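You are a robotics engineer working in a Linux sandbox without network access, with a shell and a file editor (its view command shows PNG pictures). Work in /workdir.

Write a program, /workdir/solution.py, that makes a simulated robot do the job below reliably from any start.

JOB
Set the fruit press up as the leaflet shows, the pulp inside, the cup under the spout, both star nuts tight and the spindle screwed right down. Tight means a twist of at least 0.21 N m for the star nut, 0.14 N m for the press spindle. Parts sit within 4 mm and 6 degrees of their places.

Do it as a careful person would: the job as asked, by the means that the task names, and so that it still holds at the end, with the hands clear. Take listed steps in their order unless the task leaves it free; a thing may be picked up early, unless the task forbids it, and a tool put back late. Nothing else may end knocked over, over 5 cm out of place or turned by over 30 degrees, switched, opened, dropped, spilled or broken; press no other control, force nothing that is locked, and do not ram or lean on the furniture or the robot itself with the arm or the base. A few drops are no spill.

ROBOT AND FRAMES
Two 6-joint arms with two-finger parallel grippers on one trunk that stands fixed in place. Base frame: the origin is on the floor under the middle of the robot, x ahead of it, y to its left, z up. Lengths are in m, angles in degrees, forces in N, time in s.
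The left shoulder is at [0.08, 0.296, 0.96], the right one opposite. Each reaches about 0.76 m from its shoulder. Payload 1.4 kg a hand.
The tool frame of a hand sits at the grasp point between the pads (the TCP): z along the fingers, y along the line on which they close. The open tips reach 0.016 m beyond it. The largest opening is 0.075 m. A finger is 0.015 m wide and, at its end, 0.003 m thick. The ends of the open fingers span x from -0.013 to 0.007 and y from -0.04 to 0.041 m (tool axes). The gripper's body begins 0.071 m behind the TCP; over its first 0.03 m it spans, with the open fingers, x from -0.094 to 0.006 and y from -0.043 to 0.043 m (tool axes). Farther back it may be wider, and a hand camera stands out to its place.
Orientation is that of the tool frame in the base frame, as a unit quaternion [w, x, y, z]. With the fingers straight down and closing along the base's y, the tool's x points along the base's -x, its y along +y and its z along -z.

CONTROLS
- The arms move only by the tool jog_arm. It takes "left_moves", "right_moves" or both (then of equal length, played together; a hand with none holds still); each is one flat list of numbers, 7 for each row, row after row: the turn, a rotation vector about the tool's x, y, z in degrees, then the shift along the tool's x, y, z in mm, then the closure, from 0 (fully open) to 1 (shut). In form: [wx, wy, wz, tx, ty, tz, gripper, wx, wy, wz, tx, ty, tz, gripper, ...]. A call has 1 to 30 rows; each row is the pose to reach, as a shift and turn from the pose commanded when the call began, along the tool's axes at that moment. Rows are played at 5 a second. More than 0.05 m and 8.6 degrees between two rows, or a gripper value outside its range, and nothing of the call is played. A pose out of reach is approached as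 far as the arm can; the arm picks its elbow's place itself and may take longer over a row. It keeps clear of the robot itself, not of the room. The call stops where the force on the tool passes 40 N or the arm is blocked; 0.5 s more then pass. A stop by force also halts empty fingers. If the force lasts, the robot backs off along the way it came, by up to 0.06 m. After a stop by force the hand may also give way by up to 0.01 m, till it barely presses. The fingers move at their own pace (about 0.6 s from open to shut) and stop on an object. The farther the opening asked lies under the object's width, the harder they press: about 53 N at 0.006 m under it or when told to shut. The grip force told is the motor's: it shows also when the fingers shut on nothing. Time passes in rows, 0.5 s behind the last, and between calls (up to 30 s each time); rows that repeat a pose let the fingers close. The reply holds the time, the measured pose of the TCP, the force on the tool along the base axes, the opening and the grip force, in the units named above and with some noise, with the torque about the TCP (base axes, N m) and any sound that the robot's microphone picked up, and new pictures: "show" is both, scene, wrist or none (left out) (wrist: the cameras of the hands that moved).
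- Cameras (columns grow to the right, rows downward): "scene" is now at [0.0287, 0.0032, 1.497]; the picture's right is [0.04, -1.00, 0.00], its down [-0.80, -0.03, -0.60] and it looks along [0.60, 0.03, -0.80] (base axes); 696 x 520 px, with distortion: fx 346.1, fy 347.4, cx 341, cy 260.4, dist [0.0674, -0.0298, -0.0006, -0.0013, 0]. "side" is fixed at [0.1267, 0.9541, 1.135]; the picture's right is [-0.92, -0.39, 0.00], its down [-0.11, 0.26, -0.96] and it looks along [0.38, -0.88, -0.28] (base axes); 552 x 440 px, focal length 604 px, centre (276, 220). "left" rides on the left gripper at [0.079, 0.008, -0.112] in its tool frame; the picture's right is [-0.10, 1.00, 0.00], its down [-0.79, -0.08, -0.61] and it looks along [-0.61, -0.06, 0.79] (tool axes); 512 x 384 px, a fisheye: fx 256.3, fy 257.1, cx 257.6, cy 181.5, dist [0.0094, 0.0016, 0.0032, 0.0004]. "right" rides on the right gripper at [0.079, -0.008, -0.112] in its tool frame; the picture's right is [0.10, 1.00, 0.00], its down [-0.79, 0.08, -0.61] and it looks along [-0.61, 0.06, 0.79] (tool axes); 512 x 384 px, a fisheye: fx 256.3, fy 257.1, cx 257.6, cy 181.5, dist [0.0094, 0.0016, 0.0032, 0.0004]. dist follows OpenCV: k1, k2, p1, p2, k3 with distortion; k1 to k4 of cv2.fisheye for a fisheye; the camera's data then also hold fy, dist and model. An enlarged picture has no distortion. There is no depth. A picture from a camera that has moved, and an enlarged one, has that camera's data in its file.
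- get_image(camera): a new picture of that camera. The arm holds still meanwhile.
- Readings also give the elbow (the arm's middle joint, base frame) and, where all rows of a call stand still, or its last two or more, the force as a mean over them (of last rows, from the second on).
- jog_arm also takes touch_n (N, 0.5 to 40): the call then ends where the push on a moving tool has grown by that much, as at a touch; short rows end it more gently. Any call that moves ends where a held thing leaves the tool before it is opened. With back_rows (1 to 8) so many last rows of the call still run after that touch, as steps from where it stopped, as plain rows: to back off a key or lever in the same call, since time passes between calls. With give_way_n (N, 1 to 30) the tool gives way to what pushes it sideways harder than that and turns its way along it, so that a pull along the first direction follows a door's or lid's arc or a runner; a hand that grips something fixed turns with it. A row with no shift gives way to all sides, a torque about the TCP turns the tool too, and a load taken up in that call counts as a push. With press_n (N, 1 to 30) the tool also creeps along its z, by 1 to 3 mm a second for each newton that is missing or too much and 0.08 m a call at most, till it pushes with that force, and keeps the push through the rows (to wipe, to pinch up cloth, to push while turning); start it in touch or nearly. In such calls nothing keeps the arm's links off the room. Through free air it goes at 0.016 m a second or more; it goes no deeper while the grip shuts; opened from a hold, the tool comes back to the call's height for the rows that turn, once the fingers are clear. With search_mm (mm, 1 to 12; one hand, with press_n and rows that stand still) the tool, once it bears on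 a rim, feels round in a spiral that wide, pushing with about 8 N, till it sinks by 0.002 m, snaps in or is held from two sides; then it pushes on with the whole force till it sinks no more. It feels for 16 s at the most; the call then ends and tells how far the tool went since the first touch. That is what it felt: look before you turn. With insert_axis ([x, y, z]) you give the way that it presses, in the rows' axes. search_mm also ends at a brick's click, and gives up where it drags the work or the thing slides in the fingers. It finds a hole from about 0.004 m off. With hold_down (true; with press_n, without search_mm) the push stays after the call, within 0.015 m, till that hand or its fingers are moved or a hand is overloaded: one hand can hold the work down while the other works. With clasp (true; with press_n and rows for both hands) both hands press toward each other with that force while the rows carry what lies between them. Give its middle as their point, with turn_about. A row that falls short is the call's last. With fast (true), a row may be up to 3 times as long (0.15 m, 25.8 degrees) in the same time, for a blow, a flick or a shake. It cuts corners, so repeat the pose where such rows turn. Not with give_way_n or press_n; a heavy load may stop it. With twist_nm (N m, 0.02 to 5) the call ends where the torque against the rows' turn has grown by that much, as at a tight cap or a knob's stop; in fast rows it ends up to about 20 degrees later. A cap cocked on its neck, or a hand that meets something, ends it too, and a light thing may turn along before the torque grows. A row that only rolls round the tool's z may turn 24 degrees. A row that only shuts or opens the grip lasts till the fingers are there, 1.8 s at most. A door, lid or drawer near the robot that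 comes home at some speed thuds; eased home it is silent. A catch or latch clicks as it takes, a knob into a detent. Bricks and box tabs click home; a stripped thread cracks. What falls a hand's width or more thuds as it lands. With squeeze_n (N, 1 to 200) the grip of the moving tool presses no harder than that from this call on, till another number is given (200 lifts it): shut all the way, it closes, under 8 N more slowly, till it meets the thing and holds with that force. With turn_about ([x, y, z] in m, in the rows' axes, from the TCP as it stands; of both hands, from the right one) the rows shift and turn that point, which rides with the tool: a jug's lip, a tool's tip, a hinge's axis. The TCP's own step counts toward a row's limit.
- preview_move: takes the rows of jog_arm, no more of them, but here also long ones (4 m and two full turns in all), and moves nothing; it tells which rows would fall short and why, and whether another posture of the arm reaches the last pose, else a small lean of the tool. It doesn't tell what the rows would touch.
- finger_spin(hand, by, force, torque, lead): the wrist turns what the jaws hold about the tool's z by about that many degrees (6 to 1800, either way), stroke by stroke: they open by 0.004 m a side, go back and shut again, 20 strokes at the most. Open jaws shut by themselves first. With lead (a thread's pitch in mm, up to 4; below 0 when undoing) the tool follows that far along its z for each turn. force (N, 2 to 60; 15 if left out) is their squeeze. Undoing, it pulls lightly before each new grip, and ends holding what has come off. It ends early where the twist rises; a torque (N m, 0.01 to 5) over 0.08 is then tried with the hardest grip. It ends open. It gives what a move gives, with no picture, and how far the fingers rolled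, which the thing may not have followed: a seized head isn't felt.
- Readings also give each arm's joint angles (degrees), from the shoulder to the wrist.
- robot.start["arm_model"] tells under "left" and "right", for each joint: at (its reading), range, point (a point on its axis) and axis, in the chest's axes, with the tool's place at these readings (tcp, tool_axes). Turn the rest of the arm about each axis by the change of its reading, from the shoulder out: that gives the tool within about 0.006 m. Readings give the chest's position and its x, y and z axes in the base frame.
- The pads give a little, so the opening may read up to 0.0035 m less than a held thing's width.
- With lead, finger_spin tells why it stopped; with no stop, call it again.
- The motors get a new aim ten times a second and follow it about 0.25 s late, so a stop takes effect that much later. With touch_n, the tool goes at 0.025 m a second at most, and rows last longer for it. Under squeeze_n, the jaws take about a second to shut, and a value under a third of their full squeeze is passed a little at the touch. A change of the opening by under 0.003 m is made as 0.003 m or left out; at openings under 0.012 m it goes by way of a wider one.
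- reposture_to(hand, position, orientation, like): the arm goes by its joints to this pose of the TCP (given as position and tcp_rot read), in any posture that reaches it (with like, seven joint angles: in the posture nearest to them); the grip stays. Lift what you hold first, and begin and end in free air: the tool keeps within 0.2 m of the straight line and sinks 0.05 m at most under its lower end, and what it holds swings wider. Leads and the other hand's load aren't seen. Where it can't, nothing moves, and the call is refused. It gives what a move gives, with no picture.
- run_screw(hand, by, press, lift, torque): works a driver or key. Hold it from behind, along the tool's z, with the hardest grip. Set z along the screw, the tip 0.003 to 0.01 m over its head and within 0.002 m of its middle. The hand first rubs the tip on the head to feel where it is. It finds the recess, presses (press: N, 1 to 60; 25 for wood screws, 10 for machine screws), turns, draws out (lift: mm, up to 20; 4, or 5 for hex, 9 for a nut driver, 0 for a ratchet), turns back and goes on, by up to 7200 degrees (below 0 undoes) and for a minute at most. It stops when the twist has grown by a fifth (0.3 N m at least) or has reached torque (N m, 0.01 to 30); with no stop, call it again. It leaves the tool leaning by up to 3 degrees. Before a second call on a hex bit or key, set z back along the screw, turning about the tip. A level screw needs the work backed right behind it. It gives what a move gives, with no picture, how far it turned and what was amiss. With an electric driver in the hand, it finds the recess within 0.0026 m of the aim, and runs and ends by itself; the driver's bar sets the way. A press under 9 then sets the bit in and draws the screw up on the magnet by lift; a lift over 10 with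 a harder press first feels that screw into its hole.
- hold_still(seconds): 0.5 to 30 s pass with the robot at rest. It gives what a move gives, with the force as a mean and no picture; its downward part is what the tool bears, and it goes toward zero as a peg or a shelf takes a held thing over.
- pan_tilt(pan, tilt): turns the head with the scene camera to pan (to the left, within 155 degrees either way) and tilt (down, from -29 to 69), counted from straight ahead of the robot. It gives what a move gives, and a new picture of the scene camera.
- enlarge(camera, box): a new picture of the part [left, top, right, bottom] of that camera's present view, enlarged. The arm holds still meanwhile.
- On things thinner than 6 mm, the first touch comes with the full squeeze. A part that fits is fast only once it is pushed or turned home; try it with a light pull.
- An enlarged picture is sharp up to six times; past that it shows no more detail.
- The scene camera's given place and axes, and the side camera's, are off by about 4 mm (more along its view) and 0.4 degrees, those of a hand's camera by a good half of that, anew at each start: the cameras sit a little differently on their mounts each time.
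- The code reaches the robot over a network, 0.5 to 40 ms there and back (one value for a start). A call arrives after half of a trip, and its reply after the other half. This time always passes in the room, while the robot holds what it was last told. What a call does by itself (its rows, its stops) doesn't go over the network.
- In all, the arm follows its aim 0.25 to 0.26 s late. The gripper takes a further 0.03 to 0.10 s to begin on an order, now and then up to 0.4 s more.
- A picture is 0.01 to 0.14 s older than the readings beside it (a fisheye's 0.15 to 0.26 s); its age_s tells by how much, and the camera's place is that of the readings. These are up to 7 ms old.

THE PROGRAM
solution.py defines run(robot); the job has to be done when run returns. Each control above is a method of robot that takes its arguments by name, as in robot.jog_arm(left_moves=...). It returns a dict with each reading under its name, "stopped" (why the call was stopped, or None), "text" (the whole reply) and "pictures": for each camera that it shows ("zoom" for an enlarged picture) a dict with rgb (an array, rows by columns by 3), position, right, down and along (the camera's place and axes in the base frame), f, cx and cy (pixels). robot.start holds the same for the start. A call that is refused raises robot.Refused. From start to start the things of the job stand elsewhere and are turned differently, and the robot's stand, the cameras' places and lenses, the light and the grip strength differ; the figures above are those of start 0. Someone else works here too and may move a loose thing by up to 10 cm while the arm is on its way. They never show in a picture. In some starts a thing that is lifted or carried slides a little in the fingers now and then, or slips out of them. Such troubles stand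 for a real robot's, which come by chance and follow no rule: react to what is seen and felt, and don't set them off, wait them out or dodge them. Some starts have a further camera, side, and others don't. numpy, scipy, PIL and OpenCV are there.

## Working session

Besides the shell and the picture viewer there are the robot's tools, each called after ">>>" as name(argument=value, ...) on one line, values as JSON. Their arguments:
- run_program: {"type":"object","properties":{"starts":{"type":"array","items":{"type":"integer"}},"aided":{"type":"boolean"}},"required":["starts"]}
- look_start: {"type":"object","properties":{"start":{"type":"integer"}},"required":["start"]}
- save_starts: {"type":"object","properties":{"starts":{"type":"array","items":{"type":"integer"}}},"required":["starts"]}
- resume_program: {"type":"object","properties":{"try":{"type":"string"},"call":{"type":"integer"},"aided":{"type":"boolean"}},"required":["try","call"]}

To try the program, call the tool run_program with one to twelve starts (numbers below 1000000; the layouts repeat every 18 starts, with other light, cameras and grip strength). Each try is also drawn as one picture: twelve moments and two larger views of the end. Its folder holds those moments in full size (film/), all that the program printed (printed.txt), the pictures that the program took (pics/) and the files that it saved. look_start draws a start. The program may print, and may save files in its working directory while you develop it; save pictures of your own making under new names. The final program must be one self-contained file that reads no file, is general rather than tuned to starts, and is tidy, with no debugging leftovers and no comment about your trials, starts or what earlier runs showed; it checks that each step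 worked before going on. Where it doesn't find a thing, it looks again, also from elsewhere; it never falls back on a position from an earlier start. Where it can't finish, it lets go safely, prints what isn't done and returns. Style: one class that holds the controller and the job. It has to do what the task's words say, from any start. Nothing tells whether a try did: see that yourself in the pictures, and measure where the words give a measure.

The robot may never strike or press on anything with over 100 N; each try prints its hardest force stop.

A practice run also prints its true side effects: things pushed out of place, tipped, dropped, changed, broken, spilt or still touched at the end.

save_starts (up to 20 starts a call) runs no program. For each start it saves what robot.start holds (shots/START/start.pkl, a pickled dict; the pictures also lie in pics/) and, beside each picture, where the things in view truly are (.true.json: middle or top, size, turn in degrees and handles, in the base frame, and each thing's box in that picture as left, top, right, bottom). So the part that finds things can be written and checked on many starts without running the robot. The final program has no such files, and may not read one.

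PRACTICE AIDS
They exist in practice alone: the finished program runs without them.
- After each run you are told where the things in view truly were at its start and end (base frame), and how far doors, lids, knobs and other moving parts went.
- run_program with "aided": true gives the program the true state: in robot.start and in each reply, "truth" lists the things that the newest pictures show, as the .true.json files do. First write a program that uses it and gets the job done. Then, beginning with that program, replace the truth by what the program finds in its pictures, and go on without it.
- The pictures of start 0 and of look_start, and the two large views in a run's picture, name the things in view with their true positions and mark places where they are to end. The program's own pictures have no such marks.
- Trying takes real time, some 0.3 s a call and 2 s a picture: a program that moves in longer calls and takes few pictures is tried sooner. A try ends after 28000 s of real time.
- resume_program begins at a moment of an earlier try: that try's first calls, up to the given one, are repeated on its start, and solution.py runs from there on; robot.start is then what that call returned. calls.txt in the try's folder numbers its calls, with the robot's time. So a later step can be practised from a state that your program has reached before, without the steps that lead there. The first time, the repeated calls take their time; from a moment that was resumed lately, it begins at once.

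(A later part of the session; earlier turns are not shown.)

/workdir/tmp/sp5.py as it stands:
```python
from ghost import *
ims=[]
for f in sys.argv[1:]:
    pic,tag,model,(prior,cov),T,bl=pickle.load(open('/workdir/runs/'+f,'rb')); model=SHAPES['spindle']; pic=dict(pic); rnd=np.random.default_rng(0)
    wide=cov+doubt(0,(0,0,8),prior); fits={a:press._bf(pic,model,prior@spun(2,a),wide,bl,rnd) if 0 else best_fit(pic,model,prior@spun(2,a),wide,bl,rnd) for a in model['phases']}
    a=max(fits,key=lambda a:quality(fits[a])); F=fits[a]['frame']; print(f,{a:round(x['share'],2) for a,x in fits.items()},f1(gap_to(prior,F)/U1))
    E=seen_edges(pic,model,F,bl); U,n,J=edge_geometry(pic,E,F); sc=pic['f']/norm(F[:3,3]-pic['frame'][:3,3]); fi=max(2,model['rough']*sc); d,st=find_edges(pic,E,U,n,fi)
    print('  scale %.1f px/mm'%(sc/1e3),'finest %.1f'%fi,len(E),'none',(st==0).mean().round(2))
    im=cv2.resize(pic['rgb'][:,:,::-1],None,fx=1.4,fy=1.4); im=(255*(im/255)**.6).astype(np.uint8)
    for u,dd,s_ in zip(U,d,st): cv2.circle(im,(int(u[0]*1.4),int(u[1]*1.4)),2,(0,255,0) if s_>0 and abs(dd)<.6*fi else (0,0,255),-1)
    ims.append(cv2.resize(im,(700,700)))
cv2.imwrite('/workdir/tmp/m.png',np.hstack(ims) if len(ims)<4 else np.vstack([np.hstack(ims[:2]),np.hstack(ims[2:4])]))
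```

>>> run_program(starts=[39,41,44,45,47,48,46,49,51,53,58,60])

```text
start 39: the program ran to its end; ended at 2749 s after 1420 calls; force stops 0; side effects: none; picture: runs/041_start39/film.png
truly, at the start (base frame, m): press base middle [0.434, -0.06, 0.838], turned -89.0 degrees; oak stave middle [0.378, 0.284, 0.791], turned -94.0 degrees; oak stave middle [0.376, 0.248, 0.791], turned -94.0 degrees; oak stave middle [0.374, 0.212, 0.791], turned -94.0 degrees; oak stave middle [0.371, 0.176, 0.791], turned -94.0 degrees; oak stave middle [0.369, 0.141, 0.791], turned -94.0 degrees; oak stave middle [0.43, 0.281, 0.791], turned -94.0 degrees; oak stave middle [0.428, 0.245, 0.791], turned -94.0 degrees; oak stave middle [0.425, 0.209, 0.791], turned -94.0 degrees; oak stave middle [0.423, 0.173, 0.791], turned -94.0 degrees; oak stave middle [0.421, 0.137, 0.791], turned -94.0 degrees; strainer dish middle [0.387, -0.375, 0.749], turned -80.0 degrees; apple pulp parcel middle [0.509, 0.153, 0.767], turned -86.0 degrees; top hoop middle [0.557, -0.263, 0.748], turned -93.0 degrees; pressing plate middle [0.389, -0.265, 0.757], turned -91.0 degrees; cross beam middle [0.287, -0.329, 0.752], turned -80.0 degrees
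truly, at the end (base frame, m): press base middle [0.434, -0.06, 0.838], turned -89.0 degrees; oak stave middle [0.465, -0.11, 0.837], turned -179.0 degrees; oak stave middle [0.463, -0.009, 0.837], turned -179.0 degrees; oak stave middle [0.493, -0.018, 0.837], turned -35.0 degrees; oak stave middle [0.494, -0.1, 0.837], turned -143.0 degrees; oak stave middle [0.511, -0.043, 0.837], turned -71.0 degrees; oak stave middle [0.434, -0.019, 0.837], turned 37.0 degrees; oak stave middle [0.415, -0.045, 0.837], turned -107.0 degrees; oak stave middle [0.416, -0.076, 0.837], turned -71.0 degrees; oak stave middle [0.435, -0.101, 0.837], turned -35.0 degrees; oak stave middle [0.512, -0.075, 0.837], turned -107.0 degrees; strainer dish middle [0.463, -0.06, 0.801], turned -39.0 degrees; apple pulp parcel middle [0.463, -0.059, 0.823], turned -179.0 degrees; top hoop middle [0.463, -0.06, 0.878], turned -62.0 degrees; pressing plate middle [0.462, -0.061, 0.867], turned -66.0 degrees; cross beam middle [0.463, -0.06, 0.92], turned 91.0 degrees
Trying again: the cup slipped out of the fingers.
The press is set up.

start 41: the program ran to its end; ended at 2637 s after 1362 calls; force stops 0; side effects: none; picture: runs/041_start41/film.png
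truly, at the start (base frame, m): press base middle [0.419, -0.101, 0.838], turned -90.0 degrees; oak stave middle [0.331, 0.21, 0.791], turned -89.0 degrees; oak stave middle [0.332, 0.174, 0.791], turned -89.0 degrees; oak stave middle [0.333, 0.138, 0.791], turned -89.0 degrees; oak stave middle [0.333, 0.102, 0.791], turned -89.0 degrees; oak stave middle [0.334, 0.066, 0.791], turned -89.0 degrees; oak stave middle [0.383, 0.211, 0.791], turned -89.0 degrees; oak stave middle [0.384, 0.175, 0.791], turned -89.0 degrees; oak stave middle [0.385, 0.139, 0.791], turned -89.0 degrees; oak stave middle [0.385, 0.103, 0.791], turned -89.0 degrees; oak stave middle [0.386, 0.067, 0.791], turned -89.0 degrees; strainer dish middle [0.416, -0.397, 0.749], turned 171.0 degrees; apple pulp parcel middle [0.536, 0.064, 0.767], turned 50.0 degrees; top hoop middle [0.554, -0.293, 0.748], turned -93.0 degrees; pressing plate middle [0.415, -0.277, 0.757], turned -100.0 degrees; cross beam middle [0.273, -0.313, 0.752], turned -88.0 degrees
truly, at the end (base frame, m): press base middle [0.419, -0.101, 0.838], turned -90.0 degrees; oak stave middle [0.496, -0.086, 0.837], turned -72.0 degrees; oak stave middle [0.478, -0.06, 0.837], turned -36.0 degrees; oak stave middle [0.448, -0.151, 0.837], turned -1.0 degrees; oak stave middle [0.449, -0.051, 0.837], turned 0.0 degrees; oak stave middle [0.496, -0.117, 0.837], turned -108.0 degrees; oak stave middle [0.4, -0.116, 0.837], turned -73.0 degrees; oak stave middle [0.401, -0.085, 0.837], turned -108.0 degrees; oak stave middle [0.419, -0.06, 0.837], turned -144.0 degrees; oak stave middle [0.419, -0.142, 0.837], turned -36.0 degrees; oak stave middle [0.478, -0.142, 0.837], turned -144.0 degrees; strainer dish middle [0.449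, -0.101, 0.801], turned -159.0 degrees; apple pulp parcel middle [0.448, -0.101, 0.823], turned 34.0 degrees; top hoop middle [0.448, -0.101, 0.878], turned -77.0 degrees; pressing plate middle [0.447, -0.102, 0.867], turned -85.0 degrees; cross beam middle [0.448, -0.102, 0.92], turned 90.0 degrees
Trying again: the stave8 does not go in.
Trying again: the stave8 does not go in.
The press is set up.

start 44: the program ran to its end; ended at 2963 s after 1547 calls; force stops 0; side effects: none; picture: runs/041_start44/film.png
truly, at the start (base frame, m): press base middle [0.437, 0.013, 0.838], turned -89.0 degrees; oak stave middle [0.332, 0.353, 0.791], turned -95.0 degrees; oak stave middle [0.329, 0.317, 0.791], turned -95.0 degrees; oak stave middle [0.326, 0.281, 0.791], turned -95.0 degrees; oak stave middle [0.323, 0.245, 0.791], turned -95.0 degrees; oak stave middle [0.32, 0.21, 0.791], turned -95.0 degrees; oak stave middle [0.384, 0.349, 0.791], turned -95.0 degrees; oak stave middle [0.381, 0.313, 0.791], turned -95.0 degrees; oak stave middle [0.378, 0.277, 0.791], turned -95.0 degrees; oak stave middle [0.375, 0.241, 0.791], turned -95.0 degrees; oak stave middle [0.372, 0.205, 0.791], turned -95.0 degrees; strainer dish middle [0.43, -0.37, 0.749], turned 176.0 degrees; apple pulp parcel middle [0.616, 0.097, 0.767], turned -79.0 degrees; top hoop middle [0.554, -0.206, 0.748], turned -86.0 degrees; pressing plate middle [0.409, -0.186, 0.757], turned -98.0 degrees; cross beam middle [0.314, -0.262, 0.752], turned -86.0 degrees
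truly, at the end (base frame, m): press base middle [0.437, 0.013, 0.838], turned -89.0 degrees; oak stave middle [0.514, 0.03, 0.837], turned 109.0 degrees; oak stave middle [0.495, 0.055, 0.837], turned 146.0 degrees; oak stave middle [0.437, 0.054, 0.837], turned -143.0 degrees; oak stave middle [0.468, -0.037, 0.837], turned -179.0 degrees; oak stave middle [0.515, -0.001, 0.837], turned -107.0 degrees; oak stave middle [0.497, -0.026, 0.837], turned -142.0 degrees; oak stave middle [0.438, -0.027, 0.837], turned 145.0 degrees; oak stave middle [0.419, 0.028, 0.837], turned 74.0 degrees; oak stave middle [0.42, -0.003, 0.837], turned -71.0 degrees; oak stave middle [0.466, 0.064, 0.837], turned -179.0 degrees; strainer dish middle [0.467, 0.013, 0.801], turned -151.0 degrees; apple pulp parcel middle [0.469, 0.014, 0.823], turned -47.0 degrees; top hoop middle [0.469, 0.014, 0.878], turned -62.0 degrees; pressing plate middle [0.467, 0.012, 0.867], turned -83.0 degrees; cross beam middle [0.466, 0.014, 0.92], turned -89.0 degrees
The press is set up.

start 45: the program ran to its end; ended at 2860 s after 1461 calls; force stops 0; side effects: none; picture: runs/041_start45/film.png
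truly, at the start (base frame, m): press base middle [0.446, 0.067, 0.838], turned -91.0 degrees; oak stave middle [0.345, 0.407, 0.791], turned -83.0 degrees; oak stave middle [0.349, 0.372, 0.791], turned -83.0 degrees; oak stave middle [0.353, 0.336, 0.791], turned -83.0 degrees; oak stave middle [0.357, 0.3, 0.791], turned -83.0 degrees; oak stave middle [0.361, 0.264, 0.791], turned -83.0 degrees; oak stave middle [0.397, 0.413, 0.791], turned -83.0 degrees; oak stave middle [0.401, 0.378, 0.791], turned -83.0 degrees; oak stave middle [0.405, 0.342, 0.791], turned -83.0 degrees; oak stave middle [0.409, 0.306, 0.791], turned -83.0 degrees; oak stave middle [0.413, 0.27, 0.791], turned -83.0 degrees; strainer dish middle [0.428, -0.34, 0.749], turned 43.0 degrees; apple pulp parcel middle [0.272, 0.304, 0.767], turned 5.0 degrees; top hoop middle [0.589, -0.151, 0.748], turned 163.0 degrees; pressing plate middle [0.425, -0.15, 0.757], turned -104.0 degrees; cross beam middle [0.306, -0.233, 0.752], turned -92.0 degrees
truly, at the end (base frame, m): press base middle [0.446, 0.066, 0.838], turned -92.0 degrees; oak stave middle [0.525, 0.08, 0.837], turned 106.0 degrees; oak stave middle [0.507, 0.105, 0.837], turned 142.0 degrees; oak stave middle [0.428, 0.083, 0.837], turned 70.0 degrees; oak stave middle [0.475, 0.015, 0.837], turned 178.0 degrees; oak stave middle [0.478, 0.116, 0.837], turned 178.0 degrees; oak stave middle [0.505, 0.024, 0.837], turned -145.0 degrees; oak stave middle [0.446, 0.025, 0.837], turned 142.0 degrees; oak stave middle [0.524, 0.049, 0.837], turned -109.0 degrees; oak stave middle [0.427, 0.051, 0.837], turned -74.0 degrees; oak stave middle [0.448, 0.107, 0.837], turned 35.0 degrees; strainer dish middle [0.477, 0.065, 0.801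], turned 117.0 degrees; apple pulp parcel middle [0.478, 0.066, 0.823], turned 17.0 degrees; top hoop middle [0.476, 0.065, 0.878], turned 172.0 degrees; pressing plate middle [0.474, 0.065, 0.867], turned -105.0 degrees; cross beam middle [0.476, 0.066, 0.92], turned -91.0 degrees
The press is set up.

start 47: the program ran to its end; ended at 2334 s after 1164 calls; force stops 0; side effects: none; picture: runs/041_start47/film.png
truly, at the start (base frame, m): press base middle [0.429, -0.152, 0.838], turned -90.0 degrees; oak stave middle [0.322, 0.18, 0.791], turned -90.0 degrees; oak stave middle [0.322, 0.144, 0.791], turned -90.0 degrees; oak stave middle [0.321, 0.108, 0.791], turned -90.0 degrees; oak stave middle [0.321, 0.072, 0.791], turned -90.0 degrees; oak stave middle [0.321, 0.036, 0.791], turned -90.0 degrees; oak stave middle [0.374, 0.18, 0.791], turned -90.0 degrees; oak stave middle [0.374, 0.144, 0.791], turned -90.0 degrees; oak stave middle [0.373, 0.108, 0.791], turned -90.0 degrees; oak stave middle [0.373, 0.072, 0.791], turned -90.0 degrees; oak stave middle [0.373, 0.036, 0.791], turned -90.0 degrees; strainer dish middle [0.45, -0.499, 0.749], turned 37.0 degrees; apple pulp parcel middle [0.5, 0.049, 0.767], turned -10.0 degrees; top hoop middle [0.535, -0.35, 0.748], turned -90.0 degrees; pressing plate middle [0.397, -0.339, 0.757], turned -93.0 degrees; cross beam middle [0.294, -0.431, 0.752], turned 104.0 degrees
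truly, at the end (base frame, m): press base middle [0.429, -0.152, 0.838], turned -90.0 degrees; oak stave middle [0.429, -0.112, 0.837], turned -143.0 degrees; oak stave middle [0.459, -0.102, 0.837], turned -180.0 degrees; oak stave middle [0.459, -0.202, 0.837], turned -180.0 degrees; oak stave middle [0.488, -0.111, 0.837], turned 144.0 degrees; oak stave middle [0.506, -0.136, 0.837], turned -72.0 degrees; oak stave middle [0.411, -0.137, 0.837], turned -108.0 degrees; oak stave middle [0.411, -0.168, 0.837], turned 108.0 degrees; oak stave middle [0.429, -0.193, 0.837], turned 144.0 degrees; oak stave middle [0.488, -0.192, 0.837], turned -144.0 degrees; oak stave middle [0.507, -0.167, 0.837], turned -107.0 degrees; strainer dish middle [0.458, -0.152, 0.801], turned 79.0 degrees; apple pulp parcel middle [0.46, -0.152, 0.823], turned -41.0 degrees; top hoop middle [0.46, -0.154, 0.878], turned -93.0 degrees; pressing plate middle [0.46, -0.152, 0.867], turned -78.0 degrees; cross beam middle [0.458, -0.152, 0.92], turned 90.0 degrees
The press is set up.

start 48: the program ran to its end; ended at 2843 s after 1508 calls; force stops 0; side effects: none; picture: runs/041_start48/film.png
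truly, at the start (base frame, m): press base middle [0.428, 0.038, 0.838], turned -89.0 degrees; oak stave middle [0.306, 0.35, 0.791], turned -87.0 degrees; oak stave middle [0.307, 0.314, 0.791], turned -87.0 degrees; oak stave middle [0.309, 0.278, 0.791], turned -87.0 degrees; oak stave middle [0.311, 0.242, 0.791], turned -87.0 degrees; oak stave middle [0.313, 0.206, 0.791], turned -87.0 degrees; oak stave middle [0.358, 0.353, 0.791], turned -87.0 degrees; oak stave middle [0.359, 0.317, 0.791], turned -87.0 degrees; oak stave middle [0.361, 0.281, 0.791], turned -87.0 degrees; oak stave middle [0.363, 0.245, 0.791], turned -87.0 degrees; oak stave middle [0.364, 0.209, 0.791], turned -87.0 degrees; strainer dish middle [0.357, -0.321, 0.749], turned 106.0 degrees; apple pulp parcel middle [0.458, 0.226, 0.767], turned -105.0 degrees; top hoop middle [0.501, -0.152, 0.748], turned -96.0 degrees; pressing plate middle [0.345, -0.155, 0.757], turned -96.0 degrees; cross beam middle [0.23, -0.214, 0.752], turned 87.0 degrees
truly, at the end (base frame, m): press base middle [0.428, 0.039, 0.838], turned -89.0 degrees; oak stave middle [0.486, 0.081, 0.837], turned 145.0 degrees; oak stave middle [0.427, 0.08, 0.837], turned 37.0 degrees; oak stave middle [0.459, -0.011, 0.837], turned -178.0 degrees; oak stave middle [0.457, 0.089, 0.837], turned -179.0 degrees; oak stave middle [0.506, 0.025, 0.837], turned -107.0 degrees; oak stave middle [0.429, -0.002, 0.837], turned 145.0 degrees; oak stave middle [0.409, 0.054, 0.837], turned 74.0 degrees; oak stave middle [0.41, 0.023, 0.837], turned -71.0 degrees; oak stave middle [0.506, 0.056, 0.837], turned -71.0 degrees; oak stave middle [0.488, -0.001, 0.837], turned -143.0 degrees; strainer dish middle [0.457, 0.039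, 0.801], turned 163.0 degrees; apple pulp parcel middle [0.458, 0.04, 0.823], turned 151.0 degrees; top hoop middle [0.457, 0.04, 0.878], turned -84.0 degrees; pressing plate middle [0.456, 0.038, 0.867], turned -136.0 degrees; cross beam middle [0.458, 0.04, 0.92], turned 91.0 degrees
Trying again: the plate has caught on something.
Trying again: the spindle is not to be found.
Trying again: no grip takes the spindle to its place.
Trying again: no grip takes the spindle to its place.
Trying again: no grip takes the spindle to its place.
Trying again: no grip takes the spindle to its place.
Trying again: no grip takes the spindle to its place.
Trying again: no grip takes the spindle to its place.
Trying again: no grip takes the spindle to its place.
Stopped: too many attempts have failed. Not done: the spindle, the cup.

start 46: the program ran to its end; ended at 3314 s after 1758 calls; force stops 0; side effects: none; picture: runs/041_start46/film.png
truly, at the start (base frame, m): press base middle [0.45, -0.051, 0.838], turned -98.0 degrees; oak stave middle [0.276, 0.262, 0.791], turned -90.0 degrees; oak stave middle [0.276, 0.226, 0.791], turned -90.0 degrees; oak stave middle [0.277, 0.19, 0.791], turned -90.0 degrees; oak stave middle [0.277, 0.154, 0.791], turned -90.0 degrees; oak stave middle [0.277, 0.118, 0.791], turned -90.0 degrees; oak stave middle [0.328, 0.263, 0.791], turned -90.0 degrees; oak stave middle [0.328, 0.227, 0.791], turned -90.0 degrees; oak stave middle [0.329, 0.191, 0.791], turned -90.0 degrees; oak stave middle [0.329, 0.155, 0.791], turned -90.0 degrees; oak stave middle [0.329, 0.119, 0.791], turned -90.0 degrees; strainer dish middle [0.328, -0.385, 0.749], turned -95.0 degrees; apple pulp parcel middle [0.524, 0.145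, 0.767], turned -157.0 degrees; top hoop middle [0.493, -0.278, 0.748], turned -101.0 degrees; pressing plate middle [0.328, -0.241, 0.757], turned 88.0 degrees; cross beam middle [0.244, -0.3, 0.752], turned -87.0 degrees
truly, at the end (base frame, m): press base middle [0.45, -0.051, 0.838], turned -98.0 degrees; oak stave middle [0.43, -0.064, 0.837], turned -81.0 degrees; oak stave middle [0.444, -0.092, 0.837], turned 136.0 degrees; oak stave middle [0.473, -0.106, 0.837], turned 172.0 degrees; oak stave middle [0.525, -0.078, 0.837], turned -116.0 degrees; oak stave middle [0.53, -0.047, 0.837], turned -80.0 degrees; oak stave middle [0.457, -0.011, 0.837], turned 27.0 degrees; oak stave middle [0.435, -0.033, 0.837], turned -117.0 degrees; oak stave middle [0.515, -0.02, 0.837], turned -44.0 degrees; oak stave middle [0.487, -0.005, 0.837], turned 172.0 degrees; oak stave middle [0.503, -0.1, 0.837], turned -152.0 degrees; strainer dish middle [0.479, -0.056, 0.801], turned -48.0 degrees; apple pulp parcel middle [0.482, -0.055, 0.823], turned -151.0 degrees; top hoop middle [0.481, -0.056, 0.878], turned -78.0 degrees; pressing plate middle [0.479, -0.057, 0.867], turned 39.0 degrees; cross beam middle [0.48, -0.056, 0.92], turned 82.0 degrees
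Trying again: the stave8 has caught on something.
Trying again: the stave8 has caught on something.
The press is set up.

start 49: the program ran to its end; ended at 2482 s after 1283 calls; force stops 0; side effects: none; picture: runs/041_start49/film.png
truly, at the start (base frame, m): press base middle [0.379, -0.143, 0.838], turned -94.0 degrees; oak stave middle [0.325, 0.216, 0.791], turned -114.0 degrees; oak stave middle [0.31, 0.183, 0.791], turned -114.0 degrees; oak stave middle [0.296, 0.15, 0.791], turned -114.0 degrees; oak stave middle [0.281, 0.118, 0.791], turned -114.0 degrees; oak stave middle [0.266, 0.085, 0.791], turned -114.0 degrees; oak stave middle [0.373, 0.195, 0.791], turned -114.0 degrees; oak stave middle [0.358, 0.162, 0.791], turned -114.0 degrees; oak stave middle [0.343, 0.129, 0.791], turned -114.0 degrees; oak stave middle [0.328, 0.096, 0.791], turned -114.0 degrees; oak stave middle [0.314, 0.063, 0.791], turned -114.0 degrees; strainer dish middle [0.346, -0.46, 0.749], turned -90.0 degrees; apple pulp parcel middle [0.55, -0.168, 0.767], turned 39.0 degrees; top hoop middle [0.517, -0.385, 0.748], turned -106.0 degrees; pressing plate middle [0.358, -0.328, 0.757], turned -88.0 degrees; cross beam middle [0.244, -0.462, 0.752], turned -101.0 degrees
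truly, at the end (base frame, m): press base middle [0.379, -0.143, 0.838], turned -94.0 degrees; oak stave middle [0.362, -0.126, 0.837], turned -112.0 degrees; oak stave middle [0.376, -0.183, 0.837], turned 140.0 degrees; oak stave middle [0.455, -0.163, 0.837], turned -112.0 degrees; oak stave middle [0.457, -0.133, 0.837], turned -76.0 degrees; oak stave middle [0.413, -0.094, 0.837], turned 176.0 degrees; oak stave middle [0.359, -0.157, 0.837], turned 104.0 degrees; oak stave middle [0.382, -0.102, 0.837], turned -148.0 degrees; oak stave middle [0.435, -0.187, 0.837], turned -148.0 degrees; oak stave middle [0.441, -0.106, 0.837], turned 140.0 degrees; oak stave middle [0.405, -0.195, 0.837], turned 176.0 degrees; strainer dish middle [0.408, -0.145, 0.801], turned -51.0 degrees; apple pulp parcel middle [0.407, -0.146, 0.823], turned 96.0 degrees; top hoop middle [0.408, -0.145, 0.878], turned -96.0 degrees; pressing plate middle [0.407, -0.145, 0.867], turned 12.0 degrees; cross beam middle [0.408, -0.145, 0.92], turned 86.0 degrees
The press is set up.

start 51: the program ran to its end; ended at 3147 s after 1613 calls; force stops 0; side effects: none; picture: runs/041_start51/film.png
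truly, at the start (base frame, m): press base middle [0.604, 0.007, 0.838], turned -96.0 degrees; oak stave middle [0.434, 0.307, 0.791], turned -90.0 degrees; oak stave middle [0.434, 0.271, 0.791], turned -90.0 degrees; oak stave middle [0.434, 0.235, 0.791], turned -90.0 degrees; oak stave middle [0.434, 0.199, 0.791], turned -90.0 degrees; oak stave middle [0.434, 0.163, 0.791], turned -90.0 degrees; oak stave middle [0.486, 0.307, 0.791], turned -90.0 degrees; oak stave middle [0.486, 0.271, 0.791], turned -90.0 degrees; oak stave middle [0.486, 0.235, 0.791], turned -90.0 degrees; oak stave middle [0.486, 0.199, 0.791], turned -90.0 degrees; oak stave middle [0.486, 0.163, 0.791], turned -90.0 degrees; strainer dish middle [0.499, -0.404, 0.749], turned -45.0 degrees; apple pulp parcel middle [0.48, 0.463, 0.767], turned 47.0 degrees; top hoop middle [0.646, -0.191, 0.748], turned -89.0 degrees; pressing plate middle [0.516, -0.25, 0.757], turned -95.0 degrees; cross beam middle [0.386, -0.311, 0.752], turned 79.0 degrees
truly, at the end (base frame, m): press base middle [0.604, 0.007, 0.838], turned -96.0 degrees; oak stave middle [0.587, 0.025, 0.837], turned -114.0 degrees; oak stave middle [0.608, 0.048, 0.837], turned -150.0 degrees; oak stave middle [0.639, 0.054, 0.837], turned 174.0 degrees; oak stave middle [0.658, -0.04, 0.837], turned -150.0 degrees; oak stave middle [0.668, 0.041, 0.837], turned -42.0 degrees; oak stave middle [0.6, -0.034, 0.837], turned 138.0 degrees; oak stave middle [0.628, -0.047, 0.837], turned 175.0 degrees; oak stave middle [0.584, -0.006, 0.837], turned -78.0 degrees; oak stave middle [0.68, -0.017, 0.837], turned -114.0 degrees; oak stave middle [0.683, 0.014, 0.837], turned -78.0 degrees; strainer dish middle [0.634, 0.003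, 0.801], turned -28.0 degrees; apple pulp parcel middle [0.632, 0.004, 0.823], turned 25.0 degrees; top hoop middle [0.633, 0.004, 0.878], turned -108.0 degrees; pressing plate middle [0.633, 0.003, 0.867], turned -55.0 degrees; cross beam middle [0.634, 0.004, 0.92], turned 83.0 degrees
Trying again: the hoop is not seen in its place.
The press is set up.

start 53: the program ran to its end; ended at 3696 s after 1820 calls; force stops 0; side effects: none; picture: runs/041_start53/film.png
truly, at the start (base frame, m): press base middle [0.436, -0.061, 0.838], turned -94.0 degrees; oak stave middle [0.353, 0.257, 0.791], turned -114.0 degrees; oak stave middle [0.338, 0.224, 0.791], turned -114.0 degrees; oak stave middle [0.323, 0.191, 0.791], turned -114.0 degrees; oak stave middle [0.308, 0.158, 0.791], turned -114.0 degrees; oak stave middle [0.293, 0.125, 0.791], turned -114.0 degrees; oak stave middle [0.4, 0.235, 0.791], turned -114.0 degrees; oak stave middle [0.385, 0.202, 0.791], turned -114.0 degrees; oak stave middle [0.37, 0.17, 0.791], turned -114.0 degrees; oak stave middle [0.355, 0.137, 0.791], turned -114.0 degrees; oak stave middle [0.341, 0.104, 0.791], turned -114.0 degrees; strainer dish middle [0.413, -0.423, 0.749], turned 78.0 degrees; apple pulp parcel middle [0.602, 0.292, 0.767], turned -160.0 degrees; top hoop middle [0.538, -0.267, 0.748], turned -93.0 degrees; pressing plate middle [0.393, -0.24, 0.757], turned -84.0 degrees; cross beam middle [0.303, -0.358, 0.752], turned -96.0 degrees
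truly, at the end (base frame, m): press base middle [0.436, -0.061, 0.838], turned -94.0 degrees; oak stave middle [0.498, -0.025, 0.837], turned 140.0 degrees; oak stave middle [0.418, -0.045, 0.837], turned 68.0 degrees; oak stave middle [0.433, -0.102, 0.837], turned 140.0 degrees; oak stave middle [0.513, -0.082, 0.837], turned -112.0 degrees; oak stave middle [0.469, -0.013, 0.837], turned 176.0 degrees; oak stave middle [0.416, -0.075, 0.837], turned 104.0 degrees; oak stave middle [0.514, -0.051, 0.837], turned 104.0 degrees; oak stave middle [0.439, -0.021, 0.837], turned -148.0 degrees; oak stave middle [0.492, -0.106, 0.837], turned -148.0 degrees; oak stave middle [0.462, -0.114, 0.837], turned 176.0 degrees; strainer dish middle [0.465, -0.063, 0.801], turned 117.0 degrees; apple pulp parcel middle [0.467, -0.065, 0.823], turned -165.0 degrees; top hoop middle [0.465, -0.064, 0.878], turned -66.0 degrees; pressing plate middle [0.464, -0.064, 0.867], turned -74.0 degrees; cross beam middle [0.465, -0.063, 0.92], turned 86.0 degrees
Trying again: the cup is not to be found.
Trying again: the cup is not to be found.
Trying again: the cup is not to be found.
Trying again: the cup is not to be found.
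Trying again: the cup is not to be found.
Trying again: the cup is not to be found.
Trying again: the cup is not to be found.
Trying again: the cup is not to be found.
Stopped: too many attempts have failed. Not done: the cup.

start 58: the program ran to its end; ended at 2535 s after 1276 calls; force stops 0; side effects: none; picture: runs/041_start58/film.png
truly, at the start (base frame, m): press base middle [0.378, 0.113, 0.838], turned -91.0 degrees; oak stave middle [0.314, 0.413, 0.791], turned -97.0 degrees; oak stave middle [0.309, 0.377, 0.791], turned -97.0 degrees; oak stave middle [0.305, 0.341, 0.791], turned -97.0 degrees; oak stave middle [0.301, 0.306, 0.791], turned -97.0 degrees; oak stave middle [0.296, 0.27, 0.791], turned -97.0 degrees; oak stave middle [0.365, 0.407, 0.791], turned -97.0 degrees; oak stave middle [0.361, 0.371, 0.791], turned -97.0 degrees; oak stave middle [0.357, 0.335, 0.791], turned -97.0 degrees; oak stave middle [0.352, 0.299, 0.791], turned -97.0 degrees; oak stave middle [0.348, 0.264, 0.791], turned -97.0 degrees; strainer dish middle [0.33, -0.325, 0.749], turned -179.0 degrees; apple pulp parcel middle [0.552, 0.139, 0.767], turned -56.0 degrees; top hoop middle [0.522, -0.141, 0.748], turned -75.0 degrees; pressing plate middle [0.35, -0.091, 0.757], turned -106.0 degrees; cross beam middle [0.235, -0.15, 0.752], turned -91.0 degrees
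truly, at the end (base frame, m): press base middle [0.378, 0.113, 0.838], turned -91.0 degrees; oak stave middle [0.455, 0.096, 0.837], turned -109.0 degrees; oak stave middle [0.456, 0.127, 0.837], turned 107.0 degrees; oak stave middle [0.436, 0.071, 0.837], turned -146.0 degrees; oak stave middle [0.407, 0.062, 0.837], turned 179.0 degrees; oak stave middle [0.409, 0.163, 0.837], turned 177.0 degrees; oak stave middle [0.377, 0.073, 0.837], turned 143.0 degrees; oak stave middle [0.379, 0.154, 0.837], turned -147.0 degrees; oak stave middle [0.359, 0.098, 0.837], turned 107.0 degrees; oak stave middle [0.438, 0.152, 0.837], turned 143.0 degrees; oak stave middle [0.36, 0.13, 0.837], turned 71.0 degrees; strainer dish middle [0.407, 0.111, 0.801], turned -76.0 degrees; apple pulp parcel middle [0.409, 0.114, 0.823], turned -177.0 degrees; top hoop middle [0.407, 0.112, 0.878], turned -49.0 degrees; pressing plate middle [0.406, 0.113, 0.867], turned -46.0 degrees; cross beam middle [0.407, 0.112, 0.92], turned -91.0 degrees
The press is set up.

start 60: the program ran to its end; ended at 2608 s after 1282 calls; force stops 0; side effects: none; picture: runs/041_start60/film.png
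truly, at the start (base frame, m): press base middle [0.407, -0.053, 0.838], turned -89.0 degrees; oak stave middle [0.344, 0.295, 0.791], turned -112.0 degrees; oak stave middle [0.331, 0.262, 0.791], turned -112.0 degrees; oak stave middle [0.317, 0.228, 0.791], turned -112.0 degrees; oak stave middle [0.304, 0.195, 0.791], turned -112.0 degrees; oak stave middle [0.291, 0.161, 0.791], turned -112.0 degrees; oak stave middle [0.392, 0.276, 0.791], turned -112.0 degrees; oak stave middle [0.379, 0.242, 0.791], turned -112.0 degrees; oak stave middle [0.366, 0.209, 0.791], turned -112.0 degrees; oak stave middle [0.352, 0.175, 0.791], turned -112.0 degrees; oak stave middle [0.339, 0.142, 0.791], turned -112.0 degrees; strainer dish middle [0.478, -0.457, 0.749], turned 103.0 degrees; apple pulp parcel middle [0.482, 0.151, 0.767], turned 96.0 degrees; top hoop middle [0.536, -0.25, 0.748], turned -90.0 degrees; pressing plate middle [0.409, -0.249, 0.757], turned -86.0 degrees; cross beam middle [0.289, -0.349, 0.752], turned -96.0 degrees
truly, at the end (base frame, m): press base middle [0.407, -0.053, 0.838], turned -89.0 degrees; oak stave middle [0.485, -0.036, 0.837], turned 109.0 degrees; oak stave middle [0.465, -0.01, 0.837], turned 145.0 degrees; oak stave middle [0.406, -0.012, 0.837], turned -143.0 degrees; oak stave middle [0.435, -0.001, 0.837], turned -179.0 degrees; oak stave middle [0.485, -0.067, 0.837], turned -107.0 degrees; oak stave middle [0.408, -0.093, 0.837], turned 145.0 degrees; oak stave middle [0.389, -0.069, 0.837], turned 109.0 degrees; oak stave middle [0.388, -0.038, 0.837], turned 74.0 degrees; oak stave middle [0.437, -0.103, 0.837], turned -179.0 degrees; oak stave middle [0.467, -0.092, 0.837], turned -143.0 degrees; strainer dish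 middle [0.438, -0.052, 0.801], turned 145.0 degrees; apple pulp parcel middle [0.436, -0.052, 0.823], turned 112.0 degrees; top hoop middle [0.438, -0.052, 0.878], turned -87.0 degrees; pressing plate middle [0.437, -0.052, 0.867], turned -73.0 degrees; cross beam middle [0.436, -0.052, 0.92], turned 91.0 degrees
Trying again: the spindle slipped out of the fingers.
The press is set up.
```

```bash
cd /workdir; for s in 48 53; do echo == $s; grep -nE "CHOOSE (sp|cup|nut)|PRINT|FOUND|SURVEY|FAILED|END|inspect|!!" runs/041_start$s/log.txt | cut -c1-260 | head -50; done; ls runs/041_start48 runs/041_start48/film
```

```text
== 48
2:[11 14s] SURVEY base(459,41) rack(335,281) beam(230,-213) plate(345,-154) hoop(501,-151) strainer(357,-320) parcel(459,228) block(538,339) cup(540,-306) spindle(588,315) nut0(259,126) nut1(245,198) yaw -179
462:PRINT Trying again: the plate has caught on something. 
518:[602 1113s] CHOOSE nut0 -> seat right tilt 30 w 29 drop 0 via (0, 0, 25) effort 0.7 at 255.2 125.0
568:[685 1326s]   !! stopped in row 4 (right hand): the torque grew by the amount asked; the commanded pose is now the measured one []
582:[703 1350s]   !! stopped in row 4 (right hand): the torque grew by the amount asked; the commanded pose is now the measured one []
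593:[722 1389s]   !! stopped in row 7 (right hand): the torque grew by the amount asked; the commanded pose is now the measured one []
604:[738 1414s]   !! stopped in row 4 (right hand): the torque grew by the amount asked; the commanded pose is now the measured one []
620:[764 1475s]   !! stopped in row 7 (right hand): the torque grew by the amount asked; the commanded pose is now the measured one []
630:[779 1498s]   !! stopped in row 4 (right hand): the torque grew by the amount asked; the commanded pose is now the measured one []
644:[797 1522s]   !! stopped in row 4 (right hand): the torque grew by the amount asked; the commanded pose is now the measured one []
654:[812 1543s]   !! stopped in row 3 (right hand): the torque grew by the amount asked; the commanded pose is now the measured one []
665:[828 1565s]   !! stopped in row 3 (right hand): the torque grew by the amount asked; the commanded pose is now the measured one []
676:[844 1587s]   !! stopped in row 3 (right hand): the torque grew by the amount asked; the commanded pose is now the measured one []
690:[862 1611s]   !! stopped in row 4 (right hand): the torque grew by the amount asked; the commanded pose is now the measured one []
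701:[878 1633s]   !! stopped in row 3 (right hand): the torque grew by the amount asked; the commanded pose is now the measured one []
711:[893 1654s]   !! stopped in row 4 (right hand): the torque grew by the amount asked; the commanded pose is now the measured one []
721:[908 1676s]   !! stopped in row 3 (right hand): the torque grew by the amount asked; the commanded pose is now the measured one []
734:[925 1698s]   !! stopped in row 4 (right hand): the torque grew by the amount asked; the commanded pose is now the measured one []
745:[941 1720s]   !! stopped in row 4 (right hand): the torque grew by the amount asked; the commanded pose is now the measured one []
756:[957 1742s]   !! stopped in row 14 (right hand): the torque grew by the amount asked; the commanded pose is now the measured one []
772:[975 1774s] CHOOSE nut1 -> seat left tilt 18 w 29 drop 0 via (0, 0, 25) effort 0.7 at 241.1 197.3
824:[1054 1987s]   !! stopped in row 4 (left hand): the torque grew by the amount asked; the commanded pose is now the measured one []
838:[1075 2032s]   !! stopped in row 4 (left hand): the torque grew by the amount asked; the commanded pose is now the measured one []
848:[1090 2054s]   !! stopped in row 5 (left hand): the torque grew by the amount asked; the commanded pose is now the measured one []
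859:[1106 2077s]   !! stopped in row 4 (left hand): the torque grew by the amount asked; the commanded pose is now the measured one []
870:[1122 2100s]   !! stopped in row 4 (left hand): the torque grew by the amount asked; the commanded pose is now the measured one []
886:[1145 2145s]   !! stopped in row 4 (left hand): the torque grew by the amount asked; the commanded pose is now the measured one []
897:[1161 2169s]   !! stopped in row 4 (left hand): the torque grew by the amount asked; the commanded pose is now the measured one []
907:[1176 2190s]   !! stopped in row 6 (left hand): the torque grew by the amount asked; the commanded pose is now the measured one []
921:[1194 2216s]   !! stopped in row 4 (left hand): the torque grew by the amount asked; the commanded pose is now the measured one []
932:[1210 2239s]   !! stopped in row 4 (left hand): the torque grew by the amount asked; the commanded pose is now the measured one []
943:[1226 2262s]   !! stopped in row 3 (left hand): the torque grew by the amount asked; the commanded pose is now the measured one []
954:[1242 2284s]   !! stopped in row 4 (left hand): the torque grew by the amount asked; the commanded pose is now the measured one []
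968:[1260 2309s]   !! stopped in row 6 (left hand): the torque grew by the amount asked; the commanded pose is now the measured one []
979:[1276 2333s]   !! stopped in row 3 (left hand): the torque grew by the amount asked; the commanded pose is now the measured one []
989:[1291 2355s]   !! stopped in row 4 (left hand): the torque grew by the amount asked; the commanded pose is now the measured one []
1005:[1314 2400s]   !! stopped in row 4 (left hand): the torque grew by the amount asked; the commanded pose is now the measured one []
1035:[1353 2460s] inspect spindle 573.8 378.8 False 
1037:[1357 2488s] inspect spindle 284.9 741.1 False 
1039:[1362 2510s] inspect spindle 274.0 714.6 False 
1042:[1368 2526s] inspect spindle 220.0 0.0 False 
1044:[1372 2533s] inspect spindle 220.0 150.0 False 
1048:[1379 2549s] inspect spindle 220.0 -150.0 False 
1051:[1385 2562s] inspect spindle 220.0 300.0 False 
1054:[1391 2573s] inspect spindle 220.0 -300.0 False 
1055:[1391 2573s] inspect spindle 623.4 38.5 False 
1058:[1397 2585s] inspect spindle 538.4 185.7 False 
1059:[1397 2585s] inspect spindle 368.4 185.7 False 
1061:[1402 2596s] inspect spindle 283.4 38.5 False 
1064:[1409 2613s] inspect spindle 368.4 -108.8 False 
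== 53
2:[10 14s] SURVEY base(475,-61) rack(356,183) beam(312,-355) plate(402,-238) hoop(547,-264) strainer(421,-421) parcel(611,294) block(505,233) cup(??) spindle(615,81) nut0(286,-46) nut1(261,-144) yaw 176
472:[557 1064s] CHOOSE nut0 -> seat right tilt 18 w 29 drop 0 via (0, 0, 25) effort 0.6 at 270.3 -50.5
519:[634 1263s]   !! stopped in row 4 (right hand): the torque grew by the amount asked; the commanded pose is now the measured one []
529:[649 1284s]   !! stopped in row 4 (right hand): the torque grew by the amount asked; the commanded pose is now the measured one []
543:[667 1308s]   !! stopped in row 4 (right hand): the torque grew by the amount asked; the commanded pose is now the measured one []
553:[682 1330s]   !! stopped in row 4 (right hand): the torque grew by the amount asked; the commanded pose is now the measured one []
564:[698 1353s]   !! stopped in row 4 (right hand): the torque grew by the amount asked; the commanded pose is now the measured one []
579:[720 1398s]   !! stopped in row 4 (right hand): the torque grew by the amount asked; the commanded pose is now the measured one []
591:[743 1461s]   !! stopped in row 4 (right hand): the torque grew by the amount asked; the commanded pose is now the measured one []
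609:[763 1489s] CHOOSE nut1 -> seat left tilt 36 w 29 drop 0 via (0, 0, 25) effort 0.8 at 244.7 -148.5
673:[873 1815s]   !! stopped in row 4 (left hand): the torque grew by the amount asked; the commanded pose is now the measured one []
684:[889 1839s]   !! stopped in row 7 (left hand): the torque grew by the amount asked; the commanded pose is now the measured one []
694:[904 1863s]   !! stopped in row 4 (left hand): the torque grew by the amount asked; the commanded pose is now the measured one []
712:[938 1966s]   !! stopped in row 8 (left hand): the torque grew by the amount asked; the commanded pose is now the measured one []
740:[979 2034s] inspect spindle 577.4 139.2 True 597.9 77.1 744.7
741:[979 2034s] FOUND spindle 597.9 77.1 744.7 lean 72
742:[979 2034s] CHOOSE spindle -> seat left tilt 72 w 53 drop 0 via (0, 0, 62) effort 2.5 at 597.9 77.1
810:[1095 2369s]   !! stopped in row 3 (right hand): the torque grew by the amount asked; the commanded pose is now the measured one []
823:[1113 2395s]   !! stopped in row 4 (right hand): the torque grew by the amount asked; the commanded pose is now the measured one []
835:[1130 2420s]   !! stopped in row 4 (right hand): the torque grew by the amount asked; the commanded pose is now the measured one []
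847:[1147 2444s]   !! stopped in row 4 (right hand): the torque grew by the amount asked; the commanded pose is now the measured one []
862:[1166 2470s]   !! stopped in row 3 (right hand): the torque grew by the amount asked; the commanded pose is now the measured one []
902:[1218 2539s] inspect cup 220.0 0.0 False 
905:[1224 2552s] inspect cup 220.0 150.0 False 
908:[1230 2564s] inspect cup 220.0 -150.0 False 
911:[1236 2574s] inspect cup 220.0 300.0 False 
914:[1242 2584s] inspect cup 220.0 -300.0 False 
915:[1242 2584s] inspect cup 627.7 -65.7 False 
918:[1249 2597s] inspect cup 542.7 81.5 False 
921:[1254 2606s] inspect cup 372.7 81.5 False 
924:[1261 2623s] inspect cup 287.7 -65.7 False 
926:[1265 2630s] inspect cup 372.7 -212.9 False 
928:[1269 2638s] inspect cup 542.7 -212.9 False 
929:PRINT Trying again: the cup is not to be found. 
934:[1286 2658s] inspect cup 587.9 -368.2 False 
936:[1291 2671s] inspect cup 220.0 0.0 False 
939:[1298 2687s] inspect cup 220.0 150.0 False 
942:[1304 2702s] inspect cup 220.0 -150.0 False 
945:[1310 2714s] inspect cup 220.0 300.0 False 
948:[1316 2725s] inspect cup 220.0 -300.0 False 
949:[1316 2725s] inspect cup 627.7 -65.7 False 
952:[1322 2736s] inspect cup 542.7 81.6 False 
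954:[1327 2747s] inspect cup 372.7 81.6 False 
957:[1335 2766s] inspect cup 287.7 -65.7 False 
959:[1340 2779s] inspect cup 372.7 -212.9 False 
961:[1344 2788s] inspect cup 542.7 -212.9 False 
962:PRINT Trying again: the cup is not to be found. 
968:[1363 2811s] inspect cup 402.3 -757.4 False 
970:[1367 2820s] inspect cup 586.2 -369.5 False 
972:[1372 2834s] inspect cup 220.0 0.0 False 
runs/041_start48:
calls.txt
ck
film
film.png
fit
log.txt
pics
printed.txt
solution.py
watchdog.txt

runs/041_start48/film:
00_0s.png
01_104s.png
02_223s.png
03_394s.png
04_761s.png
05_1128s.png
06_1544s.png
07_2109s.png
08_2629s.png
09_2828s.png
10_2837s.png
11_2843s.png
```

```bash
cd /workdir && grep -nE "PRINT|FOUND|inspect|sight " runs/041_start48/log.txt | sed -n '/spindle/p' | tail -22 | cut -c1-200; sed -n 1026,1036p runs/041_start48/log.txt | cut -c1-200; ls runs/041_start48/pics | wc -l; ls runs/041_start48/pics | awk -F_ '$1>1335 && $1<1360' ; ls runs/041_start53/pics | head -12;  ls runs/041_start53/pics | awk -F_ '$1>1200 && $1<1220'; ls runs/041_start53/pics | awk -F_ '$1>1270 && $1<1290'
```

```text
1087:[1448 2715s]   sight left spindle False
1088:[1448 2715s] inspect spindle 220.0 150.0 False 
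1091:[1454 2731s] inspect spindle 220.0 -150.0 False 
1094:[1460 2742s] inspect spindle 220.0 300.0 False 
1097:[1466 2752s] inspect spindle 220.0 -300.0 False 
1098:[1466 2752s] inspect spindle 623.3 38.6 False 
1102:[1473 2765s] inspect spindle 538.3 185.8 False 
1103:[1473 2765s] inspect spindle 368.3 185.8 False 
1109:[1479 2779s]   sight left spindle False
1110:[1479 2779s] inspect spindle 283.3 38.6 False 
1113:[1486 2800s] inspect spindle 368.3 -108.6 False 
1116:[1491 2811s]   sight right spindle True
1117:[1491 2811s] inspect spindle 538.3 -108.6 True 490.5 46.7 744.8
1118:[1491 2811s] FOUND spindle 490.5 46.7 744.8 lean 72
1119:PRINT Trying again: no grip takes the spindle to its place. 
1122:PRINT Trying again: no grip takes the spindle to its place. 
1124:PRINT Trying again: no grip takes the spindle to its place. 
1126:PRINT Trying again: no grip takes the spindle to its place. 
1128:PRINT Trying again: no grip takes the spindle to its place. 
1130:PRINT Trying again: no grip takes the spindle to its place. 
1132:PRINT Trying again: no grip takes the spindle to its place. 
1133:PRINT Stopped: too many attempts have failed. Not done: the spindle, the cup. 
[1338 2431s] CHECKPOINT 17 cpu 160
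[1340 2438s]   fix_aim set()
[1342 2439s]   base scene True share 0.71 moved 0.3 0.5 -0.2 -0.0 -0.0 0.4 | base -0.0 0.6 -0.1 0.4
[1350 2458s]   fix_aim set()
[1352 2460s]   rest 2 -0.2 -0.0 0.0 -0.2 0.0 -0.2 q 15.6 37.8 68.8 58.8 -4.0 -79.6
[1353 2460s]   measure spindle 0.49/0.50 0.1 0.1 -0.3 0.0 0.0 -0.1
[1353 2460s]   measure spindle 0.49/0.50 0.1 0.2 -0.4 0.0 0.0 -0.1
[1353 2460s]   measure spindle 0.52/0.51 -5.6 -2.2 0.0 -0.0 -0.0 3.1
[1353 2460s]   sight left spindle False
[1353 2460s] inspect spindle 573.8 378.8 False 
[1355 2487s]   fix_aim set()
392
000_left.json
000_left.png
000_right.json
000_right.png
000_scene.json
000_scene.png
000_side.json
000_side.png
005_scene.json
005_scene.png
006_zoom.json
006_zoom.png
1271_zoom.json
1271_zoom.png
1272_zoom.json
1272_zoom.png
1273_zoom.json
1273_zoom.png
1274_zoom.json
1274_zoom.png
1275_zoom.json
1275_zoom.png
1276_zoom.json
1276_zoom.png
1277_zoom.json
1277_zoom.png
1281_zoom.json
1281_zoom.png
1287_zoom.json
1287_zoom.png
```

View /workdir/runs/041_start48/film.png

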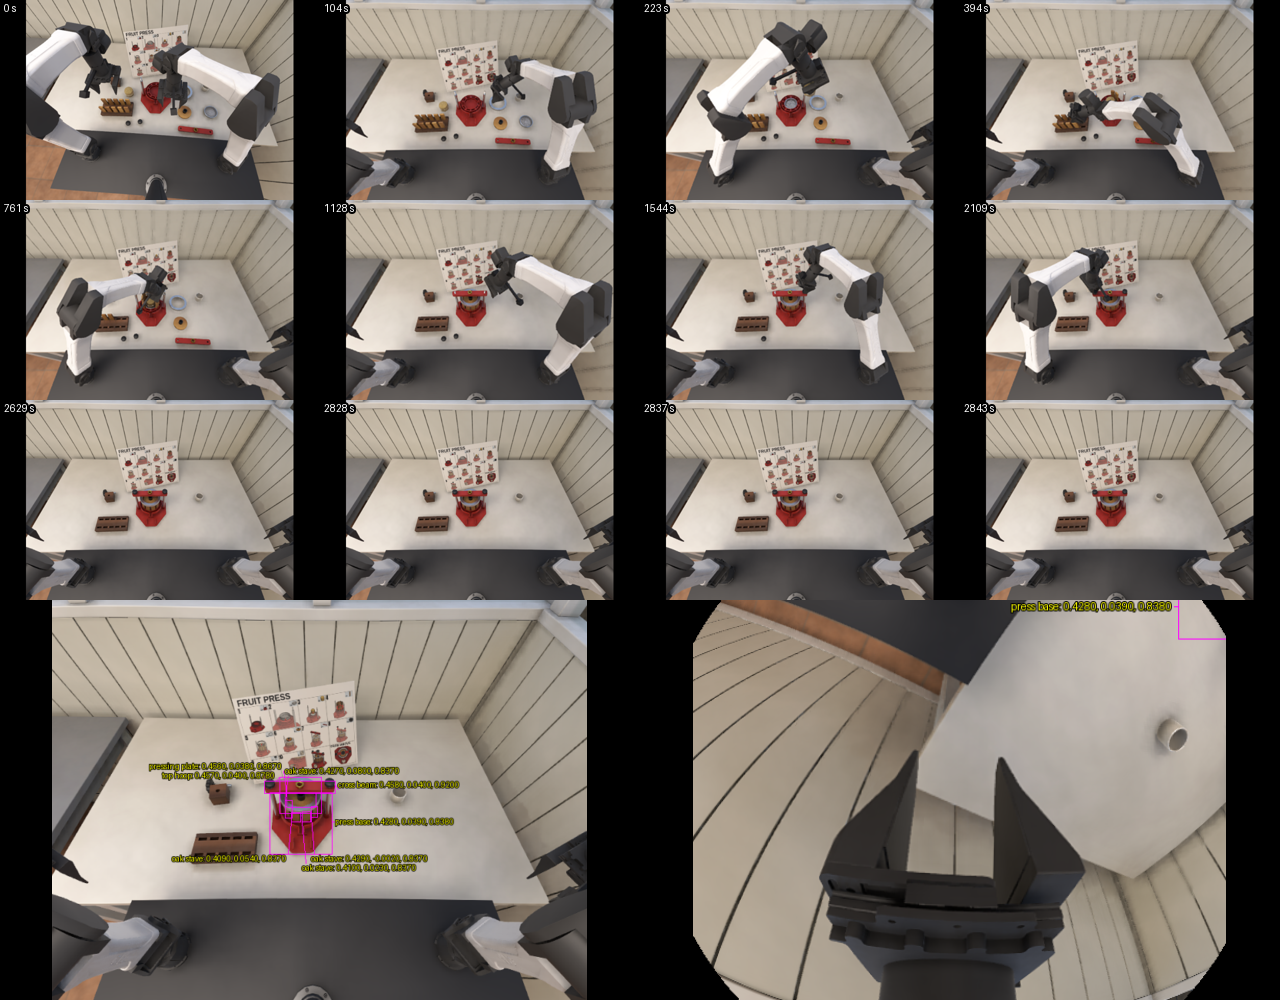

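```bash
cd /workdir/tmp && timeout 200 python sp5.py 041_start48/fit/1353_spindle.pkl 041_start48/fit/1491_spindle.pkl && cp m.png m1.png; sed -n 1114,1116p ../runs/041_start48/log.txt; ls ../runs/041_start53/pics | awk -F_ '$1+0>1283 && $1+0<1290'; ls ../runs/041_start53/fit | grep cup; grep -n "cup" ../runs/041_start53/log.txt | grep -v "inspect cup 2\|inspect cup 3\|inspect cup 542\|inspect cup 627" | head -20
```

```text
041_start48/fit/1353_spindle.pkl {0: 0.48, 15: 0.47, 30: 0.46} 0.0 -0.0 -0.3 0.1 -0.4 -0.3
  scale 1.9 px/mm finest 2.0 76 none 0.34
041_start48/fit/1491_spindle.pkl {0: 0.52, 15: 0.56, 30: 0.54} 0.2 -0.6 -1.2 6.6 -3.7 2.2
  scale 1.0 px/mm finest 2.0 25 none 0.36
[1489 2810s]   fix_aim set()
[1491 2811s]   measure spindle 0.54/0.51 -0.1 0.3 0.7 -0.3 -0.1 -0.5
[1491 2811s]   sight right spindle True
1287_zoom.json
1287_zoom.png
2:[10 14s] SURVEY base(475,-61) rack(356,183) beam(312,-355) plate(402,-238) hoop(547,-264) strainer(421,-421) parcel(611,294) block(505,233) cup(??) spindle(615,81) nut0(286,-46) nut1(261,-144) yaw 176
929:PRINT Trying again: the cup is not to be found. 
934:[1286 2658s] inspect cup 587.9 -368.2 False 
962:PRINT Trying again: the cup is not to be found. 
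968:[1363 2811s] inspect cup 402.3 -757.4 False 
970:[1367 2820s] inspect cup 586.2 -369.5 False 
998:PRINT Trying again: the cup is not to be found. 
1003:[1442 2971s] inspect cup 401.6 -756.3 False 
1005:[1446 2980s] inspect cup 589.9 -366.9 False 
1034:PRINT Trying again: the cup is not to be found. 
1040:[1519 3113s] inspect cup 587.9 -368.7 False 
1043:[1524 3123s] inspect cup 401.4 -756.4 False 
1071:PRINT Trying again: the cup is not to be found. 
1076:[1596 3258s] inspect cup 587.3 -367.0 False 
1078:[1600 3267s] inspect cup 402.0 -756.5 False 
1107:PRINT Trying again: the cup is not to be found. 
1112:[1675 3410s] inspect cup 400.1 -757.0 False 
1140:PRINT Trying again: the cup is not to be found. 
1146:[1749 3550s] inspect cup 584.6 -373.1 False 
1178:PRINT Trying again: the cup is not to be found. 
```

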